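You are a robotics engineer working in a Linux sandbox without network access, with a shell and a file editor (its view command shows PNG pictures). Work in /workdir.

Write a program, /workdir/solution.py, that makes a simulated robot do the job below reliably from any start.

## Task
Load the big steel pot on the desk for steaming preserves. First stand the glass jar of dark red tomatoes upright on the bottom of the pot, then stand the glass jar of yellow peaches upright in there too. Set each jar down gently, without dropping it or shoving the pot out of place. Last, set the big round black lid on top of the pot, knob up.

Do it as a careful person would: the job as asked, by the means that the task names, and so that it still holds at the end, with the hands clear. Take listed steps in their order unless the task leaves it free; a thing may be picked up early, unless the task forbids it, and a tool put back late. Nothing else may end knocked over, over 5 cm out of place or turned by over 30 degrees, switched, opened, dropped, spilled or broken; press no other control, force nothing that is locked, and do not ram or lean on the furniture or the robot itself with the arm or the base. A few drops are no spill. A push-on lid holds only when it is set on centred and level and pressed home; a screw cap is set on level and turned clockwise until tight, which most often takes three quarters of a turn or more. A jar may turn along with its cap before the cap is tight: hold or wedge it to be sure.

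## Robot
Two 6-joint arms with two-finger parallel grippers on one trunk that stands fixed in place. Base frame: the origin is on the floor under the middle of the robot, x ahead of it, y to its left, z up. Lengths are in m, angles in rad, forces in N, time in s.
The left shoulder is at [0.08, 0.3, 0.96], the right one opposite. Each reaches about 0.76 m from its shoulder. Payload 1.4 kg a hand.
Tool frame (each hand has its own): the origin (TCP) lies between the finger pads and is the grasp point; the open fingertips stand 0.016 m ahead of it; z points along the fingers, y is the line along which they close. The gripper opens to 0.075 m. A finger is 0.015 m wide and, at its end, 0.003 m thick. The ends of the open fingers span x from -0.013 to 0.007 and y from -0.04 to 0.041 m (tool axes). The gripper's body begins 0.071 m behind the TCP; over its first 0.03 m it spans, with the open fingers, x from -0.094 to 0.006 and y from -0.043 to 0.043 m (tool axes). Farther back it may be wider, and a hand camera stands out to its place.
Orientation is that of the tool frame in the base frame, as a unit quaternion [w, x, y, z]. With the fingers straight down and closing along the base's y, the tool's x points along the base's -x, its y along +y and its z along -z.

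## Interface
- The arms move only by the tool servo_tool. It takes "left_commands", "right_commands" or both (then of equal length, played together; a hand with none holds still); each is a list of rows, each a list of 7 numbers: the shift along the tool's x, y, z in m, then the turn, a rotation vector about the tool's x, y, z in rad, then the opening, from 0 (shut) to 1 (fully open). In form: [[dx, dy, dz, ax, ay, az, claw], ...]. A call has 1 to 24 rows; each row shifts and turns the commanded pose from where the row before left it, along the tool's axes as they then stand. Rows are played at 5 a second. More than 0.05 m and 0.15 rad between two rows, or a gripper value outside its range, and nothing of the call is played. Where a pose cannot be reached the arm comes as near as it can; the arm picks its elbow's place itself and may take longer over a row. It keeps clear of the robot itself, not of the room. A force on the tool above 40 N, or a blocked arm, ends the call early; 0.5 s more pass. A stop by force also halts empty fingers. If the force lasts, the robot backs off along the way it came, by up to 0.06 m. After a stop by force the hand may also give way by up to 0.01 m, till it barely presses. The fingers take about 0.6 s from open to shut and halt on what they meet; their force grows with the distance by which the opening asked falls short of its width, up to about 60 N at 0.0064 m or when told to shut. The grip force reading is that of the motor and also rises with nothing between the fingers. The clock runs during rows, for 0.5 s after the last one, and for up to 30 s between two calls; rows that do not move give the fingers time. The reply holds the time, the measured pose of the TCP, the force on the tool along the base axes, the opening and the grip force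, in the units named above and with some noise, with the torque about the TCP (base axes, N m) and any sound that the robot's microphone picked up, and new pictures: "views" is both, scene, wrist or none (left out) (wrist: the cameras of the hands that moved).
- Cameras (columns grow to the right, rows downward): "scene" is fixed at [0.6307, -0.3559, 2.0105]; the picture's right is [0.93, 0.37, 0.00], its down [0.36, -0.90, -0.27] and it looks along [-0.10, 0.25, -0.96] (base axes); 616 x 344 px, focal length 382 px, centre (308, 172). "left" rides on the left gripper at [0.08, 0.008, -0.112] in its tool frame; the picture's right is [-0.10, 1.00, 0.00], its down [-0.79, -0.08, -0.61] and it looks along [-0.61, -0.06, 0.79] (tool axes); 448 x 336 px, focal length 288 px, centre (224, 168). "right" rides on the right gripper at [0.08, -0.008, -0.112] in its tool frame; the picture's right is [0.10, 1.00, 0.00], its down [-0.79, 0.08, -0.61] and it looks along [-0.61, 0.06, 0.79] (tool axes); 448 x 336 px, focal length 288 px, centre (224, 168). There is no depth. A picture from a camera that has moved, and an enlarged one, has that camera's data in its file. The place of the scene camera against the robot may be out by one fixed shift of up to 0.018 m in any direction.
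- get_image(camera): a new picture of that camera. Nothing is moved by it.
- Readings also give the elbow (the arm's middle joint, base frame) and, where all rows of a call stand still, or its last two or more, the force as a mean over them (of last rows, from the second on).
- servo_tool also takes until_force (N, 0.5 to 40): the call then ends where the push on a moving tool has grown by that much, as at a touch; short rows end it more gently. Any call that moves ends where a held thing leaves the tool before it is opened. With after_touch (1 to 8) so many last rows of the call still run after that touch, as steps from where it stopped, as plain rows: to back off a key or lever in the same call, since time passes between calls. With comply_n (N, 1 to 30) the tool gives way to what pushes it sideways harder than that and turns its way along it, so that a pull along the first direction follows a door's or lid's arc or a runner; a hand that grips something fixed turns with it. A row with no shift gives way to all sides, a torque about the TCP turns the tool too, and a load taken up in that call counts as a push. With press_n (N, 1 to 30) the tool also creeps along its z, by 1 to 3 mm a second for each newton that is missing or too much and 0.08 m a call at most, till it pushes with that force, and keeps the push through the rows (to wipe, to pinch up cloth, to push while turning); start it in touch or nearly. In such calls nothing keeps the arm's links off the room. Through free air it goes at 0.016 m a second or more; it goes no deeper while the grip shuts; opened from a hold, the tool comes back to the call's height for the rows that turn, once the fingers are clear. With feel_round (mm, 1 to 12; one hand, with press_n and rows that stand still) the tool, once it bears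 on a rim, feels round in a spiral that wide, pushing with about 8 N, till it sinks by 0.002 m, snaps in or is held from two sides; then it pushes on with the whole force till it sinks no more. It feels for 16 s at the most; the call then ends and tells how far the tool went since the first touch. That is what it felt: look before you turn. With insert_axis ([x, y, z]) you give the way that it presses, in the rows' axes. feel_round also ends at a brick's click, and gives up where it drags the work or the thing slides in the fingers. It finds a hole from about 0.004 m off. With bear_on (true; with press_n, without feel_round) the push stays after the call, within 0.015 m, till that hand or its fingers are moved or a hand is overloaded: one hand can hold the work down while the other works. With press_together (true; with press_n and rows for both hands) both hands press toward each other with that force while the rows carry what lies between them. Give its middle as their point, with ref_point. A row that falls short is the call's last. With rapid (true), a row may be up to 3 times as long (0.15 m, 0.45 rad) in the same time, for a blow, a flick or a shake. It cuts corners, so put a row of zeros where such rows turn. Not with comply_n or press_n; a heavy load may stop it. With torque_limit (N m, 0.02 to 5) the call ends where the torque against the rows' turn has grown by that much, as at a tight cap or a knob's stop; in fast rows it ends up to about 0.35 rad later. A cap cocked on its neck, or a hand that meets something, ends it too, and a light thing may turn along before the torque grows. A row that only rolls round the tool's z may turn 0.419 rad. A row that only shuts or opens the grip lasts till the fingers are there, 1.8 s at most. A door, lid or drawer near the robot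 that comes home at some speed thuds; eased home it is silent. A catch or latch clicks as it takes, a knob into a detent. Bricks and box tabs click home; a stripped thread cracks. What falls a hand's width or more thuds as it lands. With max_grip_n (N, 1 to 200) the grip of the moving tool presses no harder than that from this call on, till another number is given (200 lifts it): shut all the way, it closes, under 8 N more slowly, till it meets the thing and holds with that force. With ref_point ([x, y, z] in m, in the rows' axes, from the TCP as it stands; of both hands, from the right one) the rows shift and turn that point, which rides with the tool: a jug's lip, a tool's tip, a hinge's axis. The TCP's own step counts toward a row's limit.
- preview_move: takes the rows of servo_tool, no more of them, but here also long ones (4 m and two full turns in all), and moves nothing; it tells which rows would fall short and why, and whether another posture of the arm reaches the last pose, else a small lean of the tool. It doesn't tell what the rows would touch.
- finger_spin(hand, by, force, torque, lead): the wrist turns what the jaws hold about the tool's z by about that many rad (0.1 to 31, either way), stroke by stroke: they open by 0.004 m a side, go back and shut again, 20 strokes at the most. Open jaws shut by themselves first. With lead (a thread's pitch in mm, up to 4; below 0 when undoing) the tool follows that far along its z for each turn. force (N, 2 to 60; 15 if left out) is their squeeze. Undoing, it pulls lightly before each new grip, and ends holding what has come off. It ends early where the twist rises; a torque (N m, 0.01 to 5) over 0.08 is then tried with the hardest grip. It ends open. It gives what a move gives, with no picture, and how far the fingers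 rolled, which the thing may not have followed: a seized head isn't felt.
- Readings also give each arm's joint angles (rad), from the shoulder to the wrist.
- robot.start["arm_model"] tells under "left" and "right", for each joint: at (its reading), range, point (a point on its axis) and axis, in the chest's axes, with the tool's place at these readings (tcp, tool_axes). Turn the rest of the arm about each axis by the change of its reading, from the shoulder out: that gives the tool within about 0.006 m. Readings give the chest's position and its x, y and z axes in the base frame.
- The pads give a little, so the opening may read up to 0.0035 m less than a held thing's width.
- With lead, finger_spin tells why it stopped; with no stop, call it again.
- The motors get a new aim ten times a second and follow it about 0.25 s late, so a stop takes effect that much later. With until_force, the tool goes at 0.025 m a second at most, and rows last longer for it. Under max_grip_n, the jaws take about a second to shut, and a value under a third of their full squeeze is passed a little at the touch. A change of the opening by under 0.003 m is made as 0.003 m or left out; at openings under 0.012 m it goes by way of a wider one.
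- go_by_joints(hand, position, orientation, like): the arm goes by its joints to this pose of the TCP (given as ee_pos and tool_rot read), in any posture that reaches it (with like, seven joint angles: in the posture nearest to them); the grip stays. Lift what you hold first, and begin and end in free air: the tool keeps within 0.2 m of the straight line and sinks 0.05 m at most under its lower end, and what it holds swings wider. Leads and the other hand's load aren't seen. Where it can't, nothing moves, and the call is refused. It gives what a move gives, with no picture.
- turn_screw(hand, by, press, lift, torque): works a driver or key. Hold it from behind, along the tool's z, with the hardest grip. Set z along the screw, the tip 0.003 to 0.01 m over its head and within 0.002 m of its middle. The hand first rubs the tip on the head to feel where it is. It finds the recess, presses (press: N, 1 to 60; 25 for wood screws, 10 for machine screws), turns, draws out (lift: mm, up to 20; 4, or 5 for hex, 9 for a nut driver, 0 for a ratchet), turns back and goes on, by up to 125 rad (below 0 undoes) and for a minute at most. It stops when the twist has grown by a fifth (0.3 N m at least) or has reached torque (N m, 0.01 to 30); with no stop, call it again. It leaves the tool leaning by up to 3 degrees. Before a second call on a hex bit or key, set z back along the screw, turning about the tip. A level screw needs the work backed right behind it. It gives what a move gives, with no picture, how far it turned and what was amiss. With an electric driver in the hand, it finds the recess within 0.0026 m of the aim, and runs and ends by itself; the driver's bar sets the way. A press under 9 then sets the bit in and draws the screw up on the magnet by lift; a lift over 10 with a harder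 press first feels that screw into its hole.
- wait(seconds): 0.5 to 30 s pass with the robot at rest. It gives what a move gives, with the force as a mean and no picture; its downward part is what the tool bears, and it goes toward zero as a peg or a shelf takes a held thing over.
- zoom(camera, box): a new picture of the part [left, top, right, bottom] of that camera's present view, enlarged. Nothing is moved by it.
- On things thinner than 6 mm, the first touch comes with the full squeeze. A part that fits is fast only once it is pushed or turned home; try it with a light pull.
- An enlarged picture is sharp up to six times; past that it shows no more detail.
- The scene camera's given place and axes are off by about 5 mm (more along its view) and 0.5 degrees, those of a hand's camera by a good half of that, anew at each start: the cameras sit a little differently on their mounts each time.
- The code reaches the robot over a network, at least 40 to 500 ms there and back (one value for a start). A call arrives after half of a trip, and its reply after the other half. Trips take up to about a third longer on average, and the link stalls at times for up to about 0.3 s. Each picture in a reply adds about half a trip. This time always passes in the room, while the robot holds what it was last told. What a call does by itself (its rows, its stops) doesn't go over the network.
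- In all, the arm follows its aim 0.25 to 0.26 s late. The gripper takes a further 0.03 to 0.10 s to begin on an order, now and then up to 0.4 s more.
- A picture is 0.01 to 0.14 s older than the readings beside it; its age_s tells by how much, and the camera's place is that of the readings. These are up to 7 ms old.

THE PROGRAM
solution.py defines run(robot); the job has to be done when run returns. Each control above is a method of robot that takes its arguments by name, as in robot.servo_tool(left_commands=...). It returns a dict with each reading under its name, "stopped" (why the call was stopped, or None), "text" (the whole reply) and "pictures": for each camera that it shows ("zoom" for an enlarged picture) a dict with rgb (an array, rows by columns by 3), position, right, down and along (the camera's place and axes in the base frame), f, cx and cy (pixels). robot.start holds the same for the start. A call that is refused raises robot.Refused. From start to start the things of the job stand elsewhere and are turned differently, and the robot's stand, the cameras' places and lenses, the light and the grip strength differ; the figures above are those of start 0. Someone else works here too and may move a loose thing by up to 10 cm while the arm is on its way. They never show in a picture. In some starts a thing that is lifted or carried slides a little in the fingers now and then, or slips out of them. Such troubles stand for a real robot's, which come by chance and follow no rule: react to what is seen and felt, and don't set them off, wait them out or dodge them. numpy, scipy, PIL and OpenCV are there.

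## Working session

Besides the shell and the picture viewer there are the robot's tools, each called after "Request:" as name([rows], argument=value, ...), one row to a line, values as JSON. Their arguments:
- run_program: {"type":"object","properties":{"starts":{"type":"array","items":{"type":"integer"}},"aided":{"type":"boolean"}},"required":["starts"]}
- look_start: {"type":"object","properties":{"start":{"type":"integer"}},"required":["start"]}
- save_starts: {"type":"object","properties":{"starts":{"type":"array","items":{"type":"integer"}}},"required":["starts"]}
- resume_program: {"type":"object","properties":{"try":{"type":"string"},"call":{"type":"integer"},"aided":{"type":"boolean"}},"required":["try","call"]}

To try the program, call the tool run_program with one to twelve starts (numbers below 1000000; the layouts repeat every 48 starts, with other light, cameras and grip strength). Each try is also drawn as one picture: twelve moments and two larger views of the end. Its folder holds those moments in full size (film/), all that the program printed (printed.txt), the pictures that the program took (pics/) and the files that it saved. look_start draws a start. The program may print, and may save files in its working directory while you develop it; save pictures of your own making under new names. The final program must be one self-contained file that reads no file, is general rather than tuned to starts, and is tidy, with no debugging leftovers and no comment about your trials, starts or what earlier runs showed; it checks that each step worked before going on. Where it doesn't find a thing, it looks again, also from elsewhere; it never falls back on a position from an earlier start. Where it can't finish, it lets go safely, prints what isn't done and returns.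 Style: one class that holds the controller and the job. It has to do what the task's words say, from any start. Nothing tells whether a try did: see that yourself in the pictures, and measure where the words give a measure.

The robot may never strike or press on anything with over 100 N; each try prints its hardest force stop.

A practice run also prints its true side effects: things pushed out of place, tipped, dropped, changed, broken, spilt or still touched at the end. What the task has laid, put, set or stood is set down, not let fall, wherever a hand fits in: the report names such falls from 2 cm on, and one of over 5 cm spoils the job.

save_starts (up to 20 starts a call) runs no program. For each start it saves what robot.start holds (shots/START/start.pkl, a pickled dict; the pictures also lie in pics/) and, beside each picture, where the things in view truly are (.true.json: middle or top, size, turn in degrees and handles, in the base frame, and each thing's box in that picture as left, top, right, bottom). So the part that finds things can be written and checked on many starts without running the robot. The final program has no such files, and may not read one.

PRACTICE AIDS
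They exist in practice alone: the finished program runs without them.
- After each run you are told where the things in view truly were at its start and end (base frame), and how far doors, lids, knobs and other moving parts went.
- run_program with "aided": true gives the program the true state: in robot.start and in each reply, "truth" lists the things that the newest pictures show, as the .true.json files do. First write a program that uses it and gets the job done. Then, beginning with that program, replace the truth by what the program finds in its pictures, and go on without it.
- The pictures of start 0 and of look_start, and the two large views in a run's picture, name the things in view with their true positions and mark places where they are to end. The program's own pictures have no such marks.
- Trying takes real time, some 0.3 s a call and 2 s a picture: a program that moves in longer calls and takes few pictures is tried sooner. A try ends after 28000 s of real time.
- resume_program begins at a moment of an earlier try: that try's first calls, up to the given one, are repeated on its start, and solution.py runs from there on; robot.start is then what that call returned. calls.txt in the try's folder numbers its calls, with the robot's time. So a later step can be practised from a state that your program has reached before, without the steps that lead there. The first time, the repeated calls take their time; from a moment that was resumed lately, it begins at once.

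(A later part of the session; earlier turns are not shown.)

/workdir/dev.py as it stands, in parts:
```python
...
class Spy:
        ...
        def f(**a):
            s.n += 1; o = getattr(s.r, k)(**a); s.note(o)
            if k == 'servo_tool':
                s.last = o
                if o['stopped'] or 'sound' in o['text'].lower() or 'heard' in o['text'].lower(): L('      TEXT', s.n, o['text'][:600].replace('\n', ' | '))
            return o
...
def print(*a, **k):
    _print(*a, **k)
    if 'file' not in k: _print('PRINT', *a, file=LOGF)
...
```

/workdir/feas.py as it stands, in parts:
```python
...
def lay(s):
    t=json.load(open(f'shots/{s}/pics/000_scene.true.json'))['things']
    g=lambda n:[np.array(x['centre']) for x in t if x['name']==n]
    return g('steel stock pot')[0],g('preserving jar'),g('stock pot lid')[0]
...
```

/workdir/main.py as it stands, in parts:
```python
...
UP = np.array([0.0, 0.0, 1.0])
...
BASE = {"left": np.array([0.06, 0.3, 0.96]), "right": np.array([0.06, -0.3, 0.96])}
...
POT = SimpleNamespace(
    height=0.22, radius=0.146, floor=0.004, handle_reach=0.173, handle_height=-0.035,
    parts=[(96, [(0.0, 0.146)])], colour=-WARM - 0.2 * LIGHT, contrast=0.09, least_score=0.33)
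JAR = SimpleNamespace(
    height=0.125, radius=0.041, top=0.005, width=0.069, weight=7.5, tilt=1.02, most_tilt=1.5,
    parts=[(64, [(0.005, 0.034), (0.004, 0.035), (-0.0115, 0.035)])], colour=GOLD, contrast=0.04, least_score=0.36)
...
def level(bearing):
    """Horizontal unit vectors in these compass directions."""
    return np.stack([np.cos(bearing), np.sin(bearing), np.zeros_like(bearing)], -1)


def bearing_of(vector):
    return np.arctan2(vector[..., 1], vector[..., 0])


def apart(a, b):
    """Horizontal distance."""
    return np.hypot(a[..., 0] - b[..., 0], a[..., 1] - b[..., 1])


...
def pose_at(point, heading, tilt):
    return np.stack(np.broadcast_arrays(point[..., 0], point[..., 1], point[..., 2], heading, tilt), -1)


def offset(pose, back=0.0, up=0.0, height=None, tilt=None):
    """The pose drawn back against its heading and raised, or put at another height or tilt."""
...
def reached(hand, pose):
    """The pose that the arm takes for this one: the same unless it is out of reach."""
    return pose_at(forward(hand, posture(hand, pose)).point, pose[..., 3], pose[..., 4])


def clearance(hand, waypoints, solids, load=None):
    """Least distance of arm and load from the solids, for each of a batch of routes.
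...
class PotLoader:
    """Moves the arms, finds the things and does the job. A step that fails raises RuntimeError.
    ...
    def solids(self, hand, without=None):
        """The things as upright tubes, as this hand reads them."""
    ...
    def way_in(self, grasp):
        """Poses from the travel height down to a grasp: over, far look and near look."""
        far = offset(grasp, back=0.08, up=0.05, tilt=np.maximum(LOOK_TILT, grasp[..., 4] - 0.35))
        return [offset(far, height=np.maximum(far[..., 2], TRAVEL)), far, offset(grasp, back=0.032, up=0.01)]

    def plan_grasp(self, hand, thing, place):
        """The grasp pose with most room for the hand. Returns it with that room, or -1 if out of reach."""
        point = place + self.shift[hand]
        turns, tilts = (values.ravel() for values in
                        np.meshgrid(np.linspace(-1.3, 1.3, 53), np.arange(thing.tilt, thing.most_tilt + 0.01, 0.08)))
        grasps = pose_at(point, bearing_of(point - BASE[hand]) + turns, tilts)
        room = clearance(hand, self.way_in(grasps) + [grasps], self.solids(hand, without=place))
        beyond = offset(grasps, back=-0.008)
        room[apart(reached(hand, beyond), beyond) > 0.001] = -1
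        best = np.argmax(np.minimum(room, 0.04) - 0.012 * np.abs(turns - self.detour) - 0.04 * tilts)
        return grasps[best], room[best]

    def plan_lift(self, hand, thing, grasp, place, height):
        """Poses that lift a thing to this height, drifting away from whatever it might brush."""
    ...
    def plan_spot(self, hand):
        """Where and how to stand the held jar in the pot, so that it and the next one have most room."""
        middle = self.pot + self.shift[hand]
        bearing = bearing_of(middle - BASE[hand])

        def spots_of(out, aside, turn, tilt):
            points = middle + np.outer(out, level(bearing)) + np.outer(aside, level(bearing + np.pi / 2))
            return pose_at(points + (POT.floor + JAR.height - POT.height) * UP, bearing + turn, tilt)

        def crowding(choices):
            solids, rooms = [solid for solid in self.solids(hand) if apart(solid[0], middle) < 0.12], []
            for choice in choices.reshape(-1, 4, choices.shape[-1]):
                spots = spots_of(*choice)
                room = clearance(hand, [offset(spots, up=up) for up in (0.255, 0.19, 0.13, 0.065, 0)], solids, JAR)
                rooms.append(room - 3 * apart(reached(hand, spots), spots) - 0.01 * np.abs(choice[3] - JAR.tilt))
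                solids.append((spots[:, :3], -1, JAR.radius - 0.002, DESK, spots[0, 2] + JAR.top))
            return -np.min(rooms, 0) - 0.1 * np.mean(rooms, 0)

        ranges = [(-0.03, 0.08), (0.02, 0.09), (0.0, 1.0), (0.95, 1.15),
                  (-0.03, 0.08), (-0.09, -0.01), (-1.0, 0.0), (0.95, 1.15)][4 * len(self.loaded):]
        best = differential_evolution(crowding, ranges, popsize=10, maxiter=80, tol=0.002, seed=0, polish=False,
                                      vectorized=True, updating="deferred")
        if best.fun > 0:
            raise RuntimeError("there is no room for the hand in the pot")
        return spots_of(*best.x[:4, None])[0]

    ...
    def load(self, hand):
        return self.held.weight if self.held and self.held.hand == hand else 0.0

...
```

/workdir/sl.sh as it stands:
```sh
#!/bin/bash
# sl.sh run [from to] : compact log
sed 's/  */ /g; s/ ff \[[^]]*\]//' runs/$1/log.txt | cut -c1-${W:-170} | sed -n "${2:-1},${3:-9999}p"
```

```bash
cd /workdir && for r in 014_start4 015_start5; do echo == $r; ./sl.sh $r | awk '/plan_spot/{n++} n==2{print}' | sed -n 1,34p | cut -c1-130; ./sl.sh $r | grep -E "plan_grasp right JAR|grip right 0.0"; done
```

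```text
== 014_start4
[62 t104] plan_spot [ 42.1 -56. -91. ] pot [ 559.1 -119.5 975. ] shift [ -8.6 -11.7 16.7]
 TRUE 63 jar (0.502, -0.214, 1.085) 18
[63 t108] glide r [ 593 -187 1157] [-35 55] n18 W8.1 miss [1.5 0.5 7.2] dq [ -3 -16 43 -56 6 2] w 0.0686
[64 t108] scan POT [([555, -120, 975], 0.44), ([545, -215, 975], 0.09), ([480, -200, 975], 0.09)]
 TRUE 65 jar (0.575, -0.185, 0.866) 17
[65 t113] glide r [ 593 -187 936] [-35 55] n20 W8.1 miss [3.4 2.1 7.3] dq [ 0 -26 0 -29 -2 14] w 0.0686
 TRUE 66 jar (0.573, -0.186, 0.858) 18
[66 t114] glide r [ 593 -187 929] [-35 55] n4 W8.1 miss [ 1.7 -0. 6. ] dq [ 3 -24 -4 -31 -8 13] w 0.0686
 TRUE 67 jar (0.577, -0.185, 0.852) 17
[67 t116] glide r [ 593 -187 922] [-35 55] n4 W8.1 miss [4.8 0.7 7.4] dq [ 0 -25 -1 -35 -7 14] w 0.0686
 TRUE 68 jar (0.574, -0.186, 0.845) 18
[68 t117] glide r [ 593 -187 915] [-35 55] n4 W8.1 miss [2.1 2.4 6.7] dq [ 1 -22 -9 -29 -9 14] w 0.0686
 TRUE 69 jar (0.576, -0.184, 0.839) 17
[69 t118] glide r [ 593 -187 908] [-35 55] n4 W8.1 miss [4.8 1.8 7.6] dq [ 4 -20 -14 -19 -10 16] w 0.0686
 TRUE 70 jar (0.574, -0.186, 0.831) 18
[70 t120] glide r [ 593 -187 901] [-35 55] n4 W8.1 miss [2.7 0.6 7.3] dq [ 4 -23 -8 -32 -12 10] w 0.0686
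 TRUE 71 jar (0.579, -0.184, 0.831) 16
[71 t121] glide r [ 593 -187 894] [-35 55] n4 W8.1 miss [ 6.3 2.4 14.4] dq [ 5 -33 -10 -40 -12 7] w 0.0686
 TRUE 72 jar (0.58, -0.183, 0.831) 17
[72 t124] glide r [ 599 -185 904] [-35 57] n14 W0.0 miss [0.8 4.6 1.1] dq [ 1 -10 5 -5 13 19] w 0.0686
 TRUE 73 jar (0.58, -0.182, 0.831) 16
[73 t126] glide r [ 600 -180 905] [-35 57] n2 W0.0 miss [ 0.1 2.2 -0.3] dq [ -1 -10 8 -7 9 11] w 0.0686
 TRUE 74 jar (0.556, -0.175, 0.824) 0
[74 t127] grip right 1.0 0.0749 0.2
[75 t128] glide r [ 600 -180 940] [-35 57] n6 W0.0 miss [-1. -0.7 -0.9] dq [ 2 12 11 -2 7 4] w 0.0749
[76 t128] hand_view right 0.96 [-1.5 2.4 2.7]
[76 t128] sight JAR hand [ 601.3 -168.5 889.4] d [ 2.1 9.7 -16.5] sup 0.41
[77 t131] glide r [ 600 -180 1095] [-35 57] n8 W0.0 miss [-1.4 1.4 4.5] dq [ 2 28 -38 20 1 -7] w 0.0749
[78 t134] glide r [ 464 -466 1095] [-46 46] n14 W0.0 miss [-2. 0.7 0.7] dq [ 7 6 -9 11 -13 -4] w 0.0749
[79 t138] glide r [ 233 -569 1095] [-57 34] n14 W0.0 miss [-2.8 1.6 2.4] dq [ 0 10 -24 9 -4 -6] w 0.0749
[80 t138] scan LID [([535, 275, 814], 0.77), ([295, -5, 814], 0.15), ([290, -65, 814], 0.12)]
[81 t138] sight LID fixed [535.1 275.4 814. ] d [0.1 0.4 0. ] sup 0.97
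[82 t138] scan POT [([555, -120, 975], 0.64), ([655, -155, 975], 0.09), ([635, -10, 975], 0.08)]
[82 t138] plan_grasp left LID turn 0 room 149.5
[9 t14] plan_grasp right JAR turn 17 room 40.2
[17 t26] grip right 0.0 0.0686 51.6
[44 t76] plan_grasp right JAR turn 43 room 40.1
[56 t93] grip right 0.0 0.0686 51.3
[144 t224] grip right 0.0 0.0367 51.2
[184 t274] grip right 0.0 0.0381 50.7
== 015_start5
[64 t118] plan_spot [ 46.6 -53.2 -91. ] pot [ 624.1 -178.9 975. ] shift [19.3 12.2 -1.6]
 TRUE 65 jar (0.578, -0.233, 1.091) 17
[65 t122] glide r [ 690 -220 1138] [-26 57] n18 W8.8 miss [ 2.2 -2.5 8. ] dq [ -5 2 13 -38 -4 -15] w 0.069
[66 t122] scan POT [ 620 -175 975] 0.43 [ 525 -200 975] 0.13 [ 600 -280 975] 0.12
 TRUE 67 jar (0.676, -0.207, 0.873) 17
[67 t127] glide r [ 690 -220 917] [-26 57] n20 W8.8 miss [ 6.5 -0.8 11.2] dq [ -4 -12 -33 -14 -15 -9] w 0.069
 TRUE 68 jar (0.675, -0.208, 0.866) 17
[68 t129] glide r [ 690 -220 910] [-26 57] n4 W8.8 miss [ 5.8 -0.7 10.4] dq [ -3 -13 -29 -12 -15 -6] w 0.069
 TRUE 69 jar (0.677, -0.207, 0.862) 17
[69 t130] glide r [ 690 -220 903] [-26 57] n4 W8.8 miss [ 7.2 -0.7 14.2] dq [ -3 -14 -38 -10 -17 -4] w 0.069
 TRUE 70 jar (0.676, -0.207, 0.855) 17
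[70 t132] glide r [ 690 -220 896] [-26 57] n4 W8.8 miss [ 6.5 -0.8 14.1] dq [ -3 -18 -29 -14 -17 -4] w 0.069
 TRUE 71 jar (0.676, -0.207, 0.848) 17
[71 t133] glide r [ 690 -220 889] [-26 57] n4 W8.8 miss [ 6.3 -0.6 13.9] dq [ -3 -18 -30 -17 -15 -5] w 0.069
 TRUE 72 jar (0.677, -0.207, 0.841) 17
[72 t135] glide r [ 690 -220 882] [-26 57] n4 W8.8 miss [ 7.2 -0.2 14.2] dq [ -2 -16 -35 -11 -18 -3] w 0.069
 TRUE 73 jar (0.678, -0.207, 0.837) 17
[73 t136] glide r [ 690 -220 875] [-26 57] n4 W8.8 miss [ 7.7 -1.5 16.5] dq [ -2 -19 -36 -10 -18 -2] w 0.069
 TRUE 74 jar (0.678, -0.207, 0.831) 16
[74 t138] glide r [ 690 -220 868] [-26 57] n4 W8.8 miss [ 8. -0.5 17.8] dq [ -3 -22 -33 -16 -18 -7] w 0.069
 TRUE 75 jar (0.682, -0.206, 0.831) 16
[75 t140] glide r [ 690 -220 861] [-26 57] n4 W8.8 miss [10.4 -0.5 24.1] dq [ -4 -29 -38 -37 -14 -7] w 0.069
 TRUE 76 jar (0.683, -0.207, 0.831) 16
[76 t143] glide r [ 700 -220 882] [-26 60] n15 W0.0 miss [1.5 1. 2.7] dq [ -2 0 -24 24 6 4] w 0.069
[77 t144] glide r [ 702 -219 884] [-26 60] n2 W0.0 miss [ 0.1 -1.6 0.2] dq [ -2 9 -16 14 -7 -7] w 0.069
 TRUE 78 jar (0.657, -0.19, 0.824) 0
[78 t145] grip right 1.0 0.0751 0.0
[79 t147] glide r [ 702 -219 919] [-26 60] n6 W0.0 miss [ 1.6 -0.4 -3.8] dq [ -4 24 1 -11 3 -7] w 0.0751
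[80 t150] glide r [ 702 -219 1095] [-26 60] n9 W0.0 miss [ 1.1 0.4 -2. ] dq [ -3 -1 27 -35 1 -2] w 0.0751
[81 t154] glide r [ 498 -505 1095] [-42 47] n15 W0.0 miss [-4.7 -1.2 -0.7] dq [ -5 8 -14 8 2 2] w 0.0751
[82 t157] glide r [ 233 -569 1095] [-57 34] n15 W0.0 miss [-5.9 1. 2. ] dq [-17 7 -21 11 9 -6] w 0.0751
[83 t157] scan JAR [ 645 -198 884] 0.49 [ 654 -282 884] 0.27 [ 705 -126 884] 0.19
[84 t157] scan LID [580 250 814] 0.75 [740 -15 814] 0.14 [800 -60 814] 0.12
[85 t157] sight LID fixed [582.5 252.6 814. ] d [2.5 2.6 0. ] sup 0.98
[9 t15] plan_grasp right JAR turn 0 room 84.8
[21 t32] grip right 0.0 0.069 60.2
[48 t87] plan_grasp right JAR turn 49 room 40.9
[58 t106] grip right 0.0 0.069 60.0
[129 t234] grip right 0.0 0.0388 59.9
```

```bash
cd /workdir && for r in 014_start4 015_start5; do echo == $r; ./sl.sh $r | awk '/plan_grasp right JAR turn 4/{n++} n==1{print}' | sed -n 1,32p | grep -E "TRUE|glide|grip" | cut -c1-100; done
```

```text
== 014_start4
[45 t82] glide r [ 543 -431 1095] [34 52] n23 W0.0 miss [-0.3 -4.1 0.6] dq [-10 8 -27 14 -7 0] w 0.0
[46 t84] glide r [ 543 -431 947] [34 52] n8 W0.0 miss [-1.3 0.8 -6.7] dq [-2 -4 0 1 -6 5] w 0.0749
[49 t87] glide r [ 587 -405 901] [34 72] n8 W0.0 miss [-2.9 2. -4.2] dq [ -2 -10 2 4 -4 7] w 0.0749
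[51 t88] glide r [ 582 -399 904] [34 72] n2 W0.0 miss [-2.6 2. -9.2] dq [-1 23 -2 7 3 5] w 0.0749
[53 t89] glide r [ 581 -399 906] [34 72] n2 W0.0 miss [-2.4 -0.6 -2.7] dq [ 0 12 14 2 -4 9] w 0.0749
[55 t91] glide r [ 608 -385 897] [34 72] n7 W0.0 miss [-0.7 1.3 2.4] dq [ -2 -17 13 15 10 -8] w 0.07
 TRUE 56 jar (0.613, -0.382, 0.82) 1
[56 t93] grip right 0.0 0.0686 51.3
 TRUE 57 jar (0.613, -0.383, 0.82) 1
[57 t96] glide r [ 608 -385 901] [34 72] n13 W7.5 miss [-0. 1.3 2.9] dq [ 3 -6 12 -15 15 8] w 0.0686
 TRUE 58 jar (0.61, -0.383, 0.825) 2
[58 t97] glide r [ 608 -385 917] [34 72] n4 W7.5 miss [-1.1 1.1 -7.1] dq [ 1 25 10 0 12 -2] w 0.0686
 TRUE 59 jar (0.611, -0.384, 0.848) 2
[59 t99] glide r [ 608 -385 937] [34 72] n4 W7.5 miss [-0.5 0.3 -4.4] dq [ 2 19 11 -5 6 -4] w 0.0686
 TRUE 60 jar (0.614, -0.385, 0.851) 1
[60 t100] glide r [ 608 -385 937] [34 72] n2 W8.1 miss [ 1.5 -0.7 -0.3] dq [ 1 16 4 0 3 -2] w 0.0686
 TRUE 61 jar (0.614, -0.385, 1.078) 1
[61 t104] glide r [ 608 -385 1157] [34 72] n17 W8.1 miss [-0.1 1.4 4.2] dq [ 3 -21 19 -24 -4 1] w 0.
== 015_start5
[49 t91] glide r [ 422 -568 1095] [-9 46] n13 W0.0 miss [-2.9 1.5 -0.4] dq [ -3 -26 33 -13 -10 9] w 
[50 t95] glide r [ 620 -458 1095] [39 57] n13 W0.0 miss [ 1.8 -1.8 -4. ] dq [-4 4 1 -8 -7 6] w 0.075
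[51 t97] glide r [ 620 -458 924] [39 57] n9 W0.0 miss [ 1.6 -1.1 0.5] dq [ -4 16 -19 7 0 1] w 0.0751
[54 t100] glide r [ 658 -425 889] [39 77] n8 W0.0 miss [ 0.8 -1.8 0.5] dq [ -5 -6 -28 32 -4 -14] w 0
[56 t103] glide r [ 684 -409 878] [39 77] n8 W0.0 miss [ 2. -1.4 4.1] dq [-5 -9 1 4 9 -2] w 0.0751
[57 t104] glide r [ 684 -409 878] [39 77] n2 W0.0 miss [ 0.4 -0.8 1.1] dq [ -4 -1 -18 -4 4 5] w 0.07
[58 t106] grip right 0.0 0.069 60.0
[59 t109] glide r [ 684 -409 882] [39 77] n13 W7.5 miss [ 1. 0.1 -0.3] dq [ -3 16 -12 -29 0 6] w 0.0
 TRUE 60 jar (0.676, -0.409, 0.823) 1
[60 t111] glide r [ 684 -409 898] [39 77] n4 W7.5 miss [ -0.6 0.6 -12.9] dq [ -3 35 10 -13 8 -1] w 0
 TRUE 61 jar (0.678, -0.422, 0.844) 2
[61 t112] glide r [ 684 -422 918] [39 77] n4 W7.5 miss [ 0.4 -2.2 -11.3] dq [ 1 34 4 -9 -7 7] w 0.06
 TRUE 62 jar (0.678, -0.421, 0.85) 1
[62 t114] glide r [ 684 -422 918] [39 77] n3 W8.8 miss [ 0.7 0.8 -5.4] dq [ -2 25 -18 -12 1 5] w 0.0
 TRUE 63 jar (0.642, -0.405, 1.075) 0
[63 t118] glide r [ 684 -422 1138] [39 77] n17 W8.8 miss [ 1.7 -0.3 0.7] dq [ 2 -6 45 -58 5 10] w 0.
 TRUE 65 jar (0.578, -0.233, 1.091) 17
[65 t122] glide r [ 690 -220 1138] [-26 57] n18 W8.8 miss [ 2.2 -2.5 8. ] dq [ -5 2 13 -38 -4 -15] w
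 TRUE 67 jar (0.676, -0.207, 0.873) 17
[67 t127] glide r [ 690 -220 917] [-26 57] n20 W8.8 miss [ 6.5 -0.8 11.2] dq [ -4 -12 -33 -14 -15 -9
 TRUE 68 jar (0.675, -0.208, 0.866) 17
```

```bash
cd /workdir && cat tr.py; cat tp.py | head -40; cat feas.py | head -30
```

```text
import main as M, numpy as np, pickle, json, sys
np.set_printoptions(suppress=True,precision=3,linewidth=200)
class R: start=pickle.load(open('shots/0/start.pkl','rb'))
p=M.PotLoader(R)
from feas import lay
rng=np.random.default_rng(1); res=[]
for it in range(int(sys.argv[1])):
    s=rng.integers(48); c,js,l=lay(s); y=np.radians([x for x in json.load(open(f'shots/{s}/pics/000_scene.true.json'))['things'] if x['name']=='steel stock pot'][0]['yaw'])
    p.pot=np.r_[c[:2],M.RIM]; p.handles=[y+np.pi/2,y-np.pi/2]; js=sorted([np.r_[j[:2],0.88] for j in js],key=lambda j:M.apart(j,M.BASE['right']))
    k=rng.integers(2); j=js[k]+rng.uniform(0.06,0.11)*M.level(rng.uniform(0,6.28)); p.jars=[j]+([js[1]] if k==0 else [])
    if M.apart(j,c)<0.21 or (k==0 and M.apart(j,js[1])<0.09): continue
    g,room=p.plan_grasp('right',M.JAR,j); r=p.plan_lift('right',M.JAR,g,j,1.14); r2=M.clearance('right',[x[None] for x in r],p.solids(j),M.JAR)[0]
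    res.append((s,k,M.apart(j,M.BASE['right']),M.apart(j,c),M.apart(j,js[1-k]),g[3]-M.bearing_of(j-M.BASE['right']),g[4],room,r2))
res=np.array(res); print(len(res),np.percentile(res[:,7],[1,2,5,10,50])); print(res[res[:,7]<0.008])
import json, main as M, numpy as np, pickle, time
from feas import lay
np.set_printoptions(suppress=True,precision=3,linewidth=200)
class R: start=pickle.load(open('shots/0/start.pkl','rb'))
for s in range(48):
    c,js,l=lay(s); p=M.PotLoader(R); t0=time.time()
    p.pot=np.r_[c[:2],M.RIM]; y=np.radians([x for x in json.load(open(f'shots/{s}/pics/000_scene.true.json'))['things'] if x['name']=='steel stock pot'][0]['yaw']); p.handles=[y+np.pi/2,y-np.pi/2]; p.jars=sorted([np.r_[j[:2],0.88] for j in js],key=lambda j:M.apart(j,M.BASE['right'])); out=[]
    for k in range(2):
        j=p.jars[0]; g,room=p.plan_grasp('right',M.JAR,j); r=p.plan_lift('right',M.JAR,g,j,1.14); r2=M.clearance('right',[x[None] for x in r],p.solids(j),M.JAR)[0]
        p.jars=p.jars[1:]; p.aim['right']=r[2]; sp=p.plan_spot('right'); r3=M.clearance('right',[M.offset(sp,height=1.14)[None],M.offset(sp,height=1.0)[None],sp[None]],p.solids(),M.JAR)[0]
        p.loaded.append(sp[:3]-p.pot); b=M.bearing_of(p.pot-M.BASE['right'])
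        out.append('g %3.0f %.2f %2.0f lift %2.0f %2.0f spot %3.0f %3.0f %3.0f %.2f room %2.0f'%(np.degrees(g[3]-M.bearing_of(j-M.BASE['right'])),g[4],room*1e3,M.apart(r[1],g)*1e3,r2*1e3,(sp[:3]-p.pot)@M.level(b)*1e3,(sp[:3]-p.pot)@M.level(b+np.pi/2)*1e3,np.degrees(sp[3]-b),sp[4],r3*1e3))
    p.lid=np.r_[l[:2],0.814]; h,st=p.plan_lid(); mid=p.pot+0.059*M.UP
    print(s,' | '.join(out),'|',h,st,'short %.0f'%(1e3*M.apart(p.lid_pose(h,mid),mid)),'%.1fs'%(time.time()-t0))
from lib import *
import json
from scipy.optimize import differential_evolution
def gripRs(az,t):
    az,t=np.broadcast_arrays(az,t)
    a=np.stack([np.cos(az),np.sin(az),0*az],-1); u=np.array([0,0,1.])
    z=a*np.sin(t)[...,None]-u*np.cos(t)[...,None]; x=-a*np.cos(t)[...,None]-u*np.sin(t)[...,None]
    return np.stack([x,np.cross(z,x),z],-1)
S=[(0.087,-0.009,-0.121,0.019)]+[(x,-0.009,-0.123,0.008) for x in(0.0,0.02,0.04,0.06)]+[(-0.044,0,z,0.031) for z in(-0.1,-0.125,-0.15,-0.175)]+[(x,y,-0.064,0.011) for x in(0,-0.05,-0.095) for y in(-0.057,0.057)]+[(x,y,-0.082,0.011) for x in(0,-0.09) for y in(-0.034,0.034)]
S=np.array(S)
def hand_spheres(h,p,R):
    q,d=ik(h,p,R)
    P=p[...,None,:]+np.einsum('...ij,kj->...ki',R,S[:,:3])
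    az=q[...,0]; pitch=q[...,1]+q[...,2]+q[...,3]
    a=np.stack([np.cos(az),np.sin(az),0*az],-1);u=np.array([0,0,1.])
    l=a*np.sin(pitch)[...,None]+u*np.cos(pitch)[...,None]; n=a*np.cos(pitch)[...,None]-u*np.sin(pitch)[...,None]
    w6=p-L4*R[...,2]-OFF*R[...,0]; w5=w6-L3*l
    el=BASE[h]+0.02*a+L1*(a*np.sin(q[...,1])[...,None]+u*np.cos(q[...,1])[...,None])
    E=np.stack([w6-0.06*n,w6-0.037*l,w5,w5*0.8+el*0.2,w5*0.6+el*0.4,w5*0.4+el*0.6],-2)
    return np.concatenate([P,E],-2),np.r_[S[:,3],0.035,0.042,0.042,0.04,0.04,0.04],q,d
def potclear(P,r,c):
    rho=np.hypot(P[...,0]-c[0],P[...,1]-c[1])
    return (np.hypot(rho-0.144,np.maximum(P[...,2]-0.975,0))-0.002-r).min(-1)
def lay(s):
    t=json.load(open(f'shots/{s}/pics/000_scene.true.json'))['things']
    g=lambda n:[np.array(x['centre']) for x in t if x['name']==n]
    return g('steel stock pot')[0],g('preserving jar'),g('stock pot lid')[0]
def margin(c,dx,dy,az,t,reach=0.508):
    a0=np.arctan2(c[1]+0.3,c[0]-0.06)
    p=np.stack([c[0]+dx*np.cos(a0)-dy*np.sin(a0),c[1]+dx*np.sin(a0)+dy*np.cos(a0),0*dx+0.881],-1)
```

```bash
cd /workdir && cat > tr2.py <<'E'
import main as M, numpy as np, pickle, json, sys
np.set_printoptions(suppress=True,precision=3,linewidth=200)
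class R: start=pickle.load(open('shots/0/start.pkl','rb'))
p=M.PotLoader(R)
from feas import lay
rng=np.random.default_rng(1); res=[]
T=np.arange(1.02,1.51,0.08); U=np.linspace(-1.3,1.3,53)
def rooms(j):
    turns,tilts=[v.ravel() for v in np.meshgrid(U,T)]
    g=M.pose_at(j,M.bearing_of(j-M.BASE['right'])+turns,tilts)
    room=M.clearance('right',p.way_in(g)+[g],p.solids('right',without=j)); b=M.offset(g,back=-0.008)
    room[M.apart(M.reached('right',b),b)>0.001]=-1
    return room.reshape(len(T),-1).max(1)
def setup(s):
    c,js,l=lay(s); y=np.radians([x for x in json.load(open(f'shots/{s}/pics/000_scene.true.json'))['things'] if x['name']=='steel stock pot'][0]['yaw'])
    p.pot=np.r_[c[:2],M.RIM]; p.handles=[y+np.pi/2,y-np.pi/2]; return c,sorted([np.r_[j[:2],0.88] for j in js],key=lambda j:M.apart(j,M.BASE['right']))
und=[]
for s in range(48):
    c,js=setup(s)
    for k in range(2):
        p.jars=js[k:]; und.append(rooms(js[k]))
und=np.array(und); print('undisturbed: min room by tilt',und.min(0)); print(np.sort(und[:,0])[:12])
for it in range(int(sys.argv[1])):
    s=rng.integers(48); c,js=setup(s)
    k=rng.integers(2); j=js[k]+rng.uniform(0.06,0.10)*M.level(rng.uniform(0,6.28)); p.jars=[j]+([js[1]] if k==0 else [])
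    if M.apart(j,c)<0.21 or (k==0 and M.apart(j,js[1])<0.09): continue
    res.append(np.r_[rooms(j),M.apart(j,M.BASE['right']),M.apart(j,c),k])
res=np.array(res); best=np.maximum.accumulate(res[:,:7],1)
for th in (0.02,0.012,0.006,0.0): print(th,len(res),'share short at tilt<=',T,(best<th).mean(0))
print(res[best[:,2]<0.008])
E
python3 tr2.py 600
```

```text
undisturbed: min room by tilt [0.016 0.02  0.022 0.029 0.03  0.03  0.031]
[0.016 0.019 0.022 0.026 0.03  0.03  0.034 0.034 0.045 0.046 0.048 0.049]
0.02 529 share short at tilt<= [1.02 1.1  1.18 1.26 1.34 1.42 1.5 ] [0.053 0.032 0.019 0.006 0.004 0.002 0.002]
0.012 529 share short at tilt<= [1.02 1.1  1.18 1.26 1.34 1.42 1.5 ] [0.047 0.028 0.015 0.004 0.002 0.002 0.002]
0.006 529 share short at tilt<= [1.02 1.1  1.18 1.26 1.34 1.42 1.5 ] [0.04  0.025 0.009 0.    0.    0.    0.   ]
0.0 529 share short at tilt<= [1.02 1.1  1.18 1.26 1.34 1.42 1.5 ] [0.04  0.023 0.009 0.    0.    0.    0.   ]
[[-1.    -0.002  0.006  0.01   0.016  0.021  0.024  0.704  0.254  1.   ]
 [-1.    -1.    -1.     0.088  0.104  0.111  0.114  0.734  0.329  1.   ]
 [-1.    -1.    -1.     0.101  0.112  0.115  0.119  0.729  0.329  1.   ]
 [-1.    -1.    -1.     0.157  0.191  0.225  0.244  0.733  0.494  1.   ]
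 [-0.001  0.002  0.007  0.014  0.022  0.028  0.029  0.567  0.217  1.   ]
 [-1.    -1.    -1.     0.157  0.183  0.202  0.21   0.738  0.429  1.   ]
 [-1.    -1.    -1.     0.047  0.064  0.072  0.075  0.732  0.327  1.   ]]
```

```bash
cd /workdir && cat > ts.py <<'E'
import json, numpy as np, pickle, re, types
from feas import lay
np.set_printoptions(suppress=True,precision=1,linewidth=200)
src=open('main.py').read()
class R: start=pickle.load(open('shots/0/start.pkl','rb'))
for t in (0.95,1.02,1.1,1.16,1.22):
    M=types.ModuleType('m'); exec(src.replace('(0.95, 1.15)','(%f, %f)'%(t,t+0.001)).replace('best.fun > 0','best.fun > 1'),M.__dict__); out=[]
    for s in range(0,48,3):
        c,js,l=lay(s); p=M.PotLoader(R); p.pot=np.r_[c[:2],M.RIM]; o=[]
        for k in range(2):
            sp=p.plan_spot('right'); r3=M.clearance('right',[M.offset(sp,height=1.14)[None],M.offset(sp,height=1.0)[None],sp[None]],p.solids('right'),M.JAR)[0]
            p.loaded.append(sp[:3]-p.pot); o.append(r3*1e3)
        out.append(o)
    out=np.array(out); print(t,out.min(0),np.median(out,0),out.max(0))
E
python3 ts.py
```

```text
0.95 [ 1.3 -4.4] [27.2 27.9] [30.4 30.9]
1.02 [12.3  7.8] [27.8 28.6] [29.8 30.4]
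1.1 [18.8 18.7] [26.5 27.3] [27.9 28.9]
1.16 [18.  18.2] [24.9 25.9] [25.1 26. ]
1.22 [11.6 11.8] [20.8 21.6] [21.3 22.2]
```

```bash
cd /workdir && python3 - <<'E'
s=open('main.py').read()
def rep(a,b,n=1):
    global s
    assert s.count(a)==n,(a,s.count(a))
    s=s.replace(a,b)
rep("most_tilt=1.5,","most_tilt=1.26,")
rep("""        best = np.argmax(np.minimum(room, 0.04) - 0.012 * np.abs(turns - self.detour) - 0.04 * tilts)
""","""        merit = np.minimum(room, 0.04) + 2 * np.minimum(room, 0.014)
        best = np.argmax(merit - 0.012 * np.abs(turns - self.detour) - 0.1 * tilts)
""")
rep('''        def spots_of(out, aside, turn, tilt):
            points = middle + np.outer(out, level(bearing)) + np.outer(aside, level(bearing + np.pi / 2))
            return pose_at(points + (POT.floor + JAR.height - POT.height) * UP, bearing + turn, tilt)
''','''        def spots_of(out, aside, turn, lean):
            points = middle + np.outer(out, level(bearing)) + np.outer(aside, level(bearing + np.pi / 2))
            points += (POT.floor + JAR.height - POT.height) * UP
            return pose_at(points, bearing + turn, self.held.grasp[4] + lean)
''')
rep("- 0.01 * np.abs(choice[3] - JAR.tilt))","- 0.03 * np.abs(choice[3]))")
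rep("(0.95, 1.15)","(-0.08, 0.1)",2)
open('main.py','w').write(s)
E
cat > tp.py <<'E'
import json, main as M, numpy as np, pickle, time
from types import SimpleNamespace as N
from feas import lay
np.set_printoptions(suppress=True,precision=3,linewidth=200)
class R: start=pickle.load(open('shots/0/start.pkl','rb'))
rows=[]
for s in range(48):
    c,js,l=lay(s); p=M.PotLoader(R); t0=time.time()
    p.pot=np.r_[c[:2],M.RIM]; y=np.radians([x for x in json.load(open(f'shots/{s}/pics/000_scene.true.json'))['things'] if x['name']=='steel stock pot'][0]['yaw']); p.handles=[y+np.pi/2,y-np.pi/2]; p.jars=sorted([np.r_[j[:2],0.88] for j in js],key=lambda j:M.apart(j,M.BASE['right'])); out=[]
    for k in range(2):
        j=p.jars[0]; g,room=p.plan_grasp('right',M.JAR,j); r=p.plan_lift('right',M.JAR,g,j,1.14); r2=M.clearance('right',[x[None] for x in r],p.solids('right',j),M.JAR)[0]
        p.jars=p.jars[1:]; p.aim['right']=r[2]; p.held=N(grasp=g); sp=p.plan_spot('right'); r3=M.clearance('right',[M.offset(sp,height=1.14)[None],M.offset(sp,height=1.0)[None],sp[None]],p.solids('right'),M.JAR)[0]
        p.loaded.append(sp[:3]-p.pot); rows.append((s,k,g[4],room,r2,sp[4]-g[4],r3))
rows=np.array(rows); print(rows.min(0),rows.max(0),np.median(rows,0),sep='\n'); print(rows[(rows[:,2]>1.03)|(rows[:,6]<0.02)|(rows[:,3]<0.02)])
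E
python3 tp.py
```

```text
[ 0.     0.     1.02   0.016  0.019 -0.003  0.012]
[47.     1.     1.02   0.186  0.216  0.087  0.03 ]
[23.5    0.5    1.02   0.073  0.069 -0.     0.027]
[[ 5.     1.     1.02   0.016  0.026 -0.     0.027]
 [ 7.     1.     1.02   0.052  0.053  0.016  0.019]
 [ 9.     0.     1.02   0.06   0.056  0.049  0.012]
 [ 9.     1.     1.02   0.095  0.097  0.087  0.019]
 [32.     1.     1.02   0.019  0.019  0.     0.03 ]]
```

```bash
cd /workdir && cat > ts.py <<'E'
import json, numpy as np, pickle, re, types, time
from types import SimpleNamespace as N
from feas import lay
np.set_printoptions(suppress=True,precision=1,linewidth=200)
src=open('main.py').read()
class R: start=pickle.load(open('shots/0/start.pkl','rb'))
for name,reps in (('base',[]),('iter',[('maxiter=80, tol=0.002','maxiter=200, tol=0.001')]),('range',[('(-0.08, 0.1)','(-0.08, 0.13)')]),('both',[('(-0.08, 0.1)','(-0.08, 0.13)'),('maxiter=80, tol=0.002','maxiter=200, tol=0.001')])):
    t=src
    for a,b in reps: t=t.replace(a,b)
    M=types.ModuleType('m'); exec(t,M.__dict__); out=[]; t0=time.time()
    for s,gt in ((9,1.02),(7,1.02),(5,1.02),(27,1.02),(0,1.02),(0,1.26),(9,1.26)):
        c,js,l=lay(s); p=M.PotLoader(R); p.pot=np.r_[c[:2],M.RIM]; o=[]; p.held=N(grasp=np.r_[0,0,0,0,gt])
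        for k in range(2):
            sp=p.plan_spot('right'); r3=M.clearance('right',[M.offset(sp,height=1.14)[None],M.offset(sp,height=1.0)[None],sp[None]],p.solids('right'),M.JAR)[0]
            p.loaded.append(sp[:3]-p.pot); o.append('%.0f(%.0f)'%(r3*1e3,np.degrees(sp[4]-gt)))
        out.append(' '.join(o))
    print(name,' | '.join(out),'%.1f'%(time.time()-t0))
E
python3 ts.py
```

```text
base 18(3) 19(5) | 25(0) 25(1) | 27(0) 27(-0) | 26(0) 26(-0) | 25(1) 25(0) | 20(-4) 20(-4) | 15(-5) 16(-5) 8.6
iter 18(2) 19(5) | 25(0) 25(1) | 27(1) 27(-0) | 26(0) 26(0) | 25(0) 25(0) | 20(-5) 20(-5) | 16(-5) 16(-5) 19.0
range 19(2) 19(5) | 24(0) 25(1) | 27(1) 27(-0) | 26(0) 26(-0) | 25(-0) 25(1) | 20(-5) 20(-5) | 15(-4) 16(-5) 9.7
both 18(2) 19(5) | 25(1) 25(1) | 27(1) 27(-0) | 26(1) 26(-0) | 25(0) 25(1) | 20(-5) 20(-4) | 16(-5) 16(-5) 16.6
```

```bash
cd /workdir && sed -i 's/if apart(solid\[0\], middle) < 0.12\]/if apart(solid[0], middle) < 0.17]/' main.py && time python3 tp.py && cat main.py dev.py > solution.py
```

```text
[ 0.     0.     1.02   0.016  0.019 -0.075  0.017]
[47.     1.     1.02   0.186  0.216  0.087  0.031]
[23.5    0.5    1.02   0.073  0.069  0.     0.029]
[[ 5.     1.     1.02   0.016  0.026 -0.001  0.027]
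 [ 9.     0.     1.02   0.06   0.056  0.036  0.017]
 [ 9.     1.     1.02   0.095  0.097  0.087  0.019]
 [32.     1.     1.02   0.019  0.019 -0.012  0.031]]
real	2m17.035s
user	2m7.475s
sys	0m9.418s
```

Request:
run_program(starts=[1014,1018,1021,1027,1028,1045,1046,1047,1048,1049,1050,1051])

```text
start 1014: the program ran to its end; ended at 203 s after 116 calls; force stops 0; side effects: none; picture: runs/017_start1014/film.png
truly, at the start (base frame, m): preserving jar middle [0.408, -0.536, 0.82], turned -159.0 degrees; stock pot top [0.529, -0.163, 0.759], turned 107.0 degrees; preserving jar middle [0.57, -0.449, 0.82], turned -83.0 degrees; stock pot lid middle [0.562, 0.27, 0.787], turned -84.0 degrees; steel stock pot middle [0.529, -0.163, 0.865], turned 107.0 degrees; filament spool middle [0.745, 0.524, 0.996], turned 0.0 degrees; paper towel roll middle [0.81, 0.425, 0.895], turned 0.0 degrees
truly, at the end (base frame, m): stock pot lid middle [0.525, -0.157, 1.007], turned -126.0 degrees; steel stock pot middle [0.529, -0.163, 0.865], turned 107.0 degrees; filament spool middle [0.745, 0.524, 0.996], turned 0.0 degrees
Done.

start 1018: the program ran to its end; ended at 293 s after 162 calls; force stops 0; side effects: none; picture: runs/017_start1018/film.png
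truly, at the start (base frame, m): preserving jar middle [0.41, -0.459, 0.82], turned -101.0 degrees; stock pot top [0.608, -0.135, 0.759], turned -73.0 degrees; preserving jar middle [0.614, -0.476, 0.82], turned -84.0 degrees; stock pot lid middle [0.628, 0.291, 0.787], turned -89.0 degrees; steel stock pot middle [0.608, -0.135, 0.865], turned -73.0 degrees
truly, at the end (base frame, m): stock pot lid middle [0.609, -0.139, 1.007], turned -118.0 degrees; steel stock pot middle [0.608, -0.135, 0.865], turned -73.0 degrees; filament printer door middle [0.545, 0.767, 1.099], turned to 0.0 degrees (shut 0.0, open 100.0)
truly, parts that move: filament printer door turns from 0 (shut) to 100 (open) degrees: 0 at the start, 0 to 0 on the way, 0 at the end
Trouble: the thing is not where it was seen.
Done.

start 1021: the program ran to its end; ended at 226 s after 127 calls; force stops 0; side effects: none; picture: runs/017_start1021/film.png
truly, at the start (base frame, m): preserving jar middle [0.445, -0.426, 0.82], turned 161.0 degrees; stock pot top [0.546, -0.14, 0.759], turned 178.0 degrees; preserving jar middle [0.568, -0.559, 0.82], turned 35.0 degrees; stock pot lid middle [0.535, 0.219, 0.787], turned 92.0 degrees; steel stock pot middle [0.546, -0.14, 0.865], turned 178.0 degrees
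truly, at the end (base frame, m): stock pot lid middle [0.554, -0.146, 1.007], turned 62.0 degrees; steel stock pot middle [0.546, -0.14, 0.865], turned 178.0 degrees; filament printer door middle [0.545, 0.717, 1.099], turned to 0.0 degrees (shut 0.0, open 100.0)
truly, parts that move: filament printer door turns from 0 (shut) to 100 (open) degrees: 0 at the start, 0 to 0 on the way, 0 at the end; filament printer start button slides from 0 (shut) to 5 (open) mm: -0 at the start, -0 to -0 on the way, -0 at the end; printer job dial turns from 0 (shut) to 150 (open) degrees: 0 at the start, 0 to 0 on the way, 0 at the end
Done.

start 1027: the program ran to its end; ended at 207 s after 115 calls; force stops 0; side effects: none; picture: runs/017_start1027/film.png
truly, at the start (base frame, m): preserving jar middle [0.433, -0.455, 0.82], turned 81.0 degrees; stock pot top [0.467, -0.13, 0.759], turned -81.0 degrees; preserving jar middle [0.556, -0.381, 0.82], turned -36.0 degrees; stock pot lid middle [0.56, 0.283, 0.787], turned 101.0 degrees; steel stock pot middle [0.467, -0.13, 0.865], turned -81.0 degrees; filament spool middle [0.745, 0.524, 0.996], turned 0.0 degrees; paper towel roll middle [0.81, 0.425, 0.895], turned 0.0 degrees
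truly, at the end (base frame, m): stock pot lid middle [0.467, -0.135, 1.007], turned 56.0 degrees; steel stock pot middle [0.467, -0.13, 0.865], turned -81.0 degrees; filament spool middle [0.745, 0.524, 0.996], turned 0.0 degrees
Done.

start 1028: the program ran to its end; ended at 295 s after 163 calls; force stops 0; side effects: none; picture: runs/017_start1028/film.png
truly, at the start (base frame, m): preserving jar middle [0.415, -0.433, 0.82], turned -94.0 degrees; stock pot top [0.614, -0.11, 0.759], turned 78.0 degrees; preserving jar middle [0.593, -0.379, 0.82], turned 126.0 degrees; stock pot lid middle [0.504, 0.25, 0.787], turned 7.0 degrees; steel stock pot middle [0.614, -0.11, 0.865], turned 78.0 degrees
truly, at the end (base frame, m): stock pot lid middle [0.617, -0.11, 1.007], turned -11.0 degrees; steel stock pot middle [0.614, -0.11, 0.865], turned 78.0 degrees
Trouble: the thing is not where it was seen.
Done.

start 1045: the program ran to its end; ended at 342 s after 176 calls; force stops 0; side effects: none; picture: runs/017_start1045/film.png
truly, at the start (base frame, m): preserving jar middle [0.472, -0.439, 0.82], turned 82.0 degrees; stock pot top [0.579, -0.13, 0.759], turned -111.0 degrees; preserving jar middle [0.606, -0.484, 0.82], turned 18.0 degrees; stock pot lid middle [0.588, 0.263, 0.787], turned 103.0 degrees; steel stock pot middle [0.579, -0.13, 0.865], turned -111.0 degrees
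truly, at the end (base frame, m): stock pot lid middle [0.584, -0.133, 1.007], turned 65.0 degrees; steel stock pot middle [0.579, -0.13, 0.865], turned -110.0 degrees
Trouble: the thing is no longer before the hand.
Done.

start 1046: the program ran to its end; ended at 205 s after 125 calls; force stops 0; side effects: none; picture: runs/017_start1046/film.png
truly, at the start (base frame, m): preserving jar middle [0.439, -0.524, 0.82], turned 161.0 degrees; stock pot top [0.493, -0.187, 0.759], turned 4.0 degrees; preserving jar middle [0.587, -0.444, 0.82], turned -4.0 degrees; stock pot lid middle [0.628, 0.249, 0.787], turned 178.0 degrees; steel stock pot middle [0.493, -0.187, 0.865], turned 4.0 degrees; filament spool middle [0.795, 0.474, 0.996], turned 0.0 degrees
truly, at the end (base frame, m): stock pot lid middle [0.489, -0.185, 1.007], turned 133.0 degrees; steel stock pot middle [0.493, -0.187, 0.865], turned 4.0 degrees
Done.

start 1047: the program ran to its end; ended at 233 s after 126 calls; force stops 0; side effects: none; picture: runs/017_start1047/film.png
truly, at the start (base frame, m): preserving jar middle [0.445, -0.39, 0.82], turned 74.0 degrees; stock pot top [0.598, -0.025, 0.759], turned 99.0 degrees; preserving jar middle [0.616, -0.313, 0.82], turned -134.0 degrees; stock pot lid middle [0.508, 0.338, 0.787], turned 88.0 degrees; steel stock pot middle [0.598, -0.025, 0.865], turned 99.0 degrees
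truly, at the end (base frame, m): stock pot lid middle [0.6, -0.028, 1.007], turned 60.0 degrees; steel stock pot middle [0.598, -0.025, 0.865], turned 99.0 degrees
Trouble: the thing is not where it was seen.
Done.

start 1048: the program ran to its end; ended at 269 s after 170 calls; force stops 0; side effects: none; picture: runs/017_start1048/film.png
truly, at the start (base frame, m): preserving jar middle [0.46, -0.403, 0.82], turned 110.0 degrees; stock pot top [0.61, -0.1, 0.759], turned 30.0 degrees; preserving jar middle [0.593, -0.441, 0.82], turned 58.0 degrees; stock pot lid middle [0.505, 0.327, 0.787], turned -80.0 degrees; steel stock pot middle [0.61, -0.1, 0.865], turned 30.0 degrees
truly, at the end (base frame, m): stock pot lid middle [0.609, -0.103, 1.007], turned -122.0 degrees; steel stock pot middle [0.61, -0.1, 0.865], turned 30.0 degrees
Trouble: the thing is no longer before the hand.
Done.

start 1049: the program ran to its end; ended at 250 s after 157 calls; force stops 0; side effects: none; picture: runs/017_start1049/film.png
truly, at the start (base frame, m): preserving jar middle [0.424, -0.518, 0.82], turned -4.0 degrees; stock pot top [0.568, -0.141, 0.759], turned 62.0 degrees; preserving jar middle [0.575, -0.461, 0.82], turned 170.0 degrees; stock pot lid middle [0.564, 0.262, 0.787], turned 79.0 degrees; steel stock pot middle [0.568, -0.141, 0.865], turned 62.0 degrees; filament spool middle [0.745, 0.524, 0.996], turned 0.0 degrees; paper towel roll middle [0.81, 0.425, 0.895], turned 0.0 degrees
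truly, at the end (base frame, m): stock pot lid middle [0.575, -0.136, 1.007], turned 43.0 degrees; steel stock pot middle [0.568, -0.141, 0.865], turned 62.0 degrees; filament spool middle [0.745, 0.524, 0.996], turned 0.0 degrees
Done.

start 1050: the program ran to its end; ended at 279 s after 163 calls; force stops 0; side effects: none; picture: runs/017_start1050/film.png
truly, at the start (base frame, m): preserving jar middle [0.474, -0.384, 0.82], turned 51.0 degrees; stock pot top [0.574, -0.151, 0.759], turned -91.0 degrees; preserving jar middle [0.613, -0.428, 0.82], turned -13.0 degrees; stock pot lid middle [0.503, 0.248, 0.787], turned 174.0 degrees; steel stock pot middle [0.574, -0.151, 0.865], turned -91.0 degrees
truly, at the end (base frame, m): stock pot lid middle [0.577, -0.153, 1.007], turned 140.0 degrees; steel stock pot middle [0.574, -0.151, 0.865], turned -91.0 degrees
Done.

start 1051: the program ran to its end; ended at 292 s after 145 calls; force stops 0; side effects: none; picture: runs/017_start1051/film.png
truly, at the start (base frame, m): preserving jar middle [0.426, -0.426, 0.82], turned 29.0 degrees; stock pot top [0.525, -0.075, 0.759], turned -27.0 degrees; preserving jar middle [0.598, -0.481, 0.82], turned -92.0 degrees; stock pot lid middle [0.522, 0.33, 0.787], turned 91.0 degrees; steel stock pot middle [0.525, -0.075, 0.865], turned -27.0 degrees
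truly, at the end (base frame, m): stock pot lid middle [0.525, -0.082, 1.007], turned 49.0 degrees; steel stock pot middle [0.525, -0.075, 0.865], turned -27.0 degrees
truly, parts that move: filament printer door turns from 0 (shut) to 100 (open) degrees: 0 at the start, 0 to 0 on the way, 0 at the end
Trouble: the thing is not where it was seen.
Done.
```

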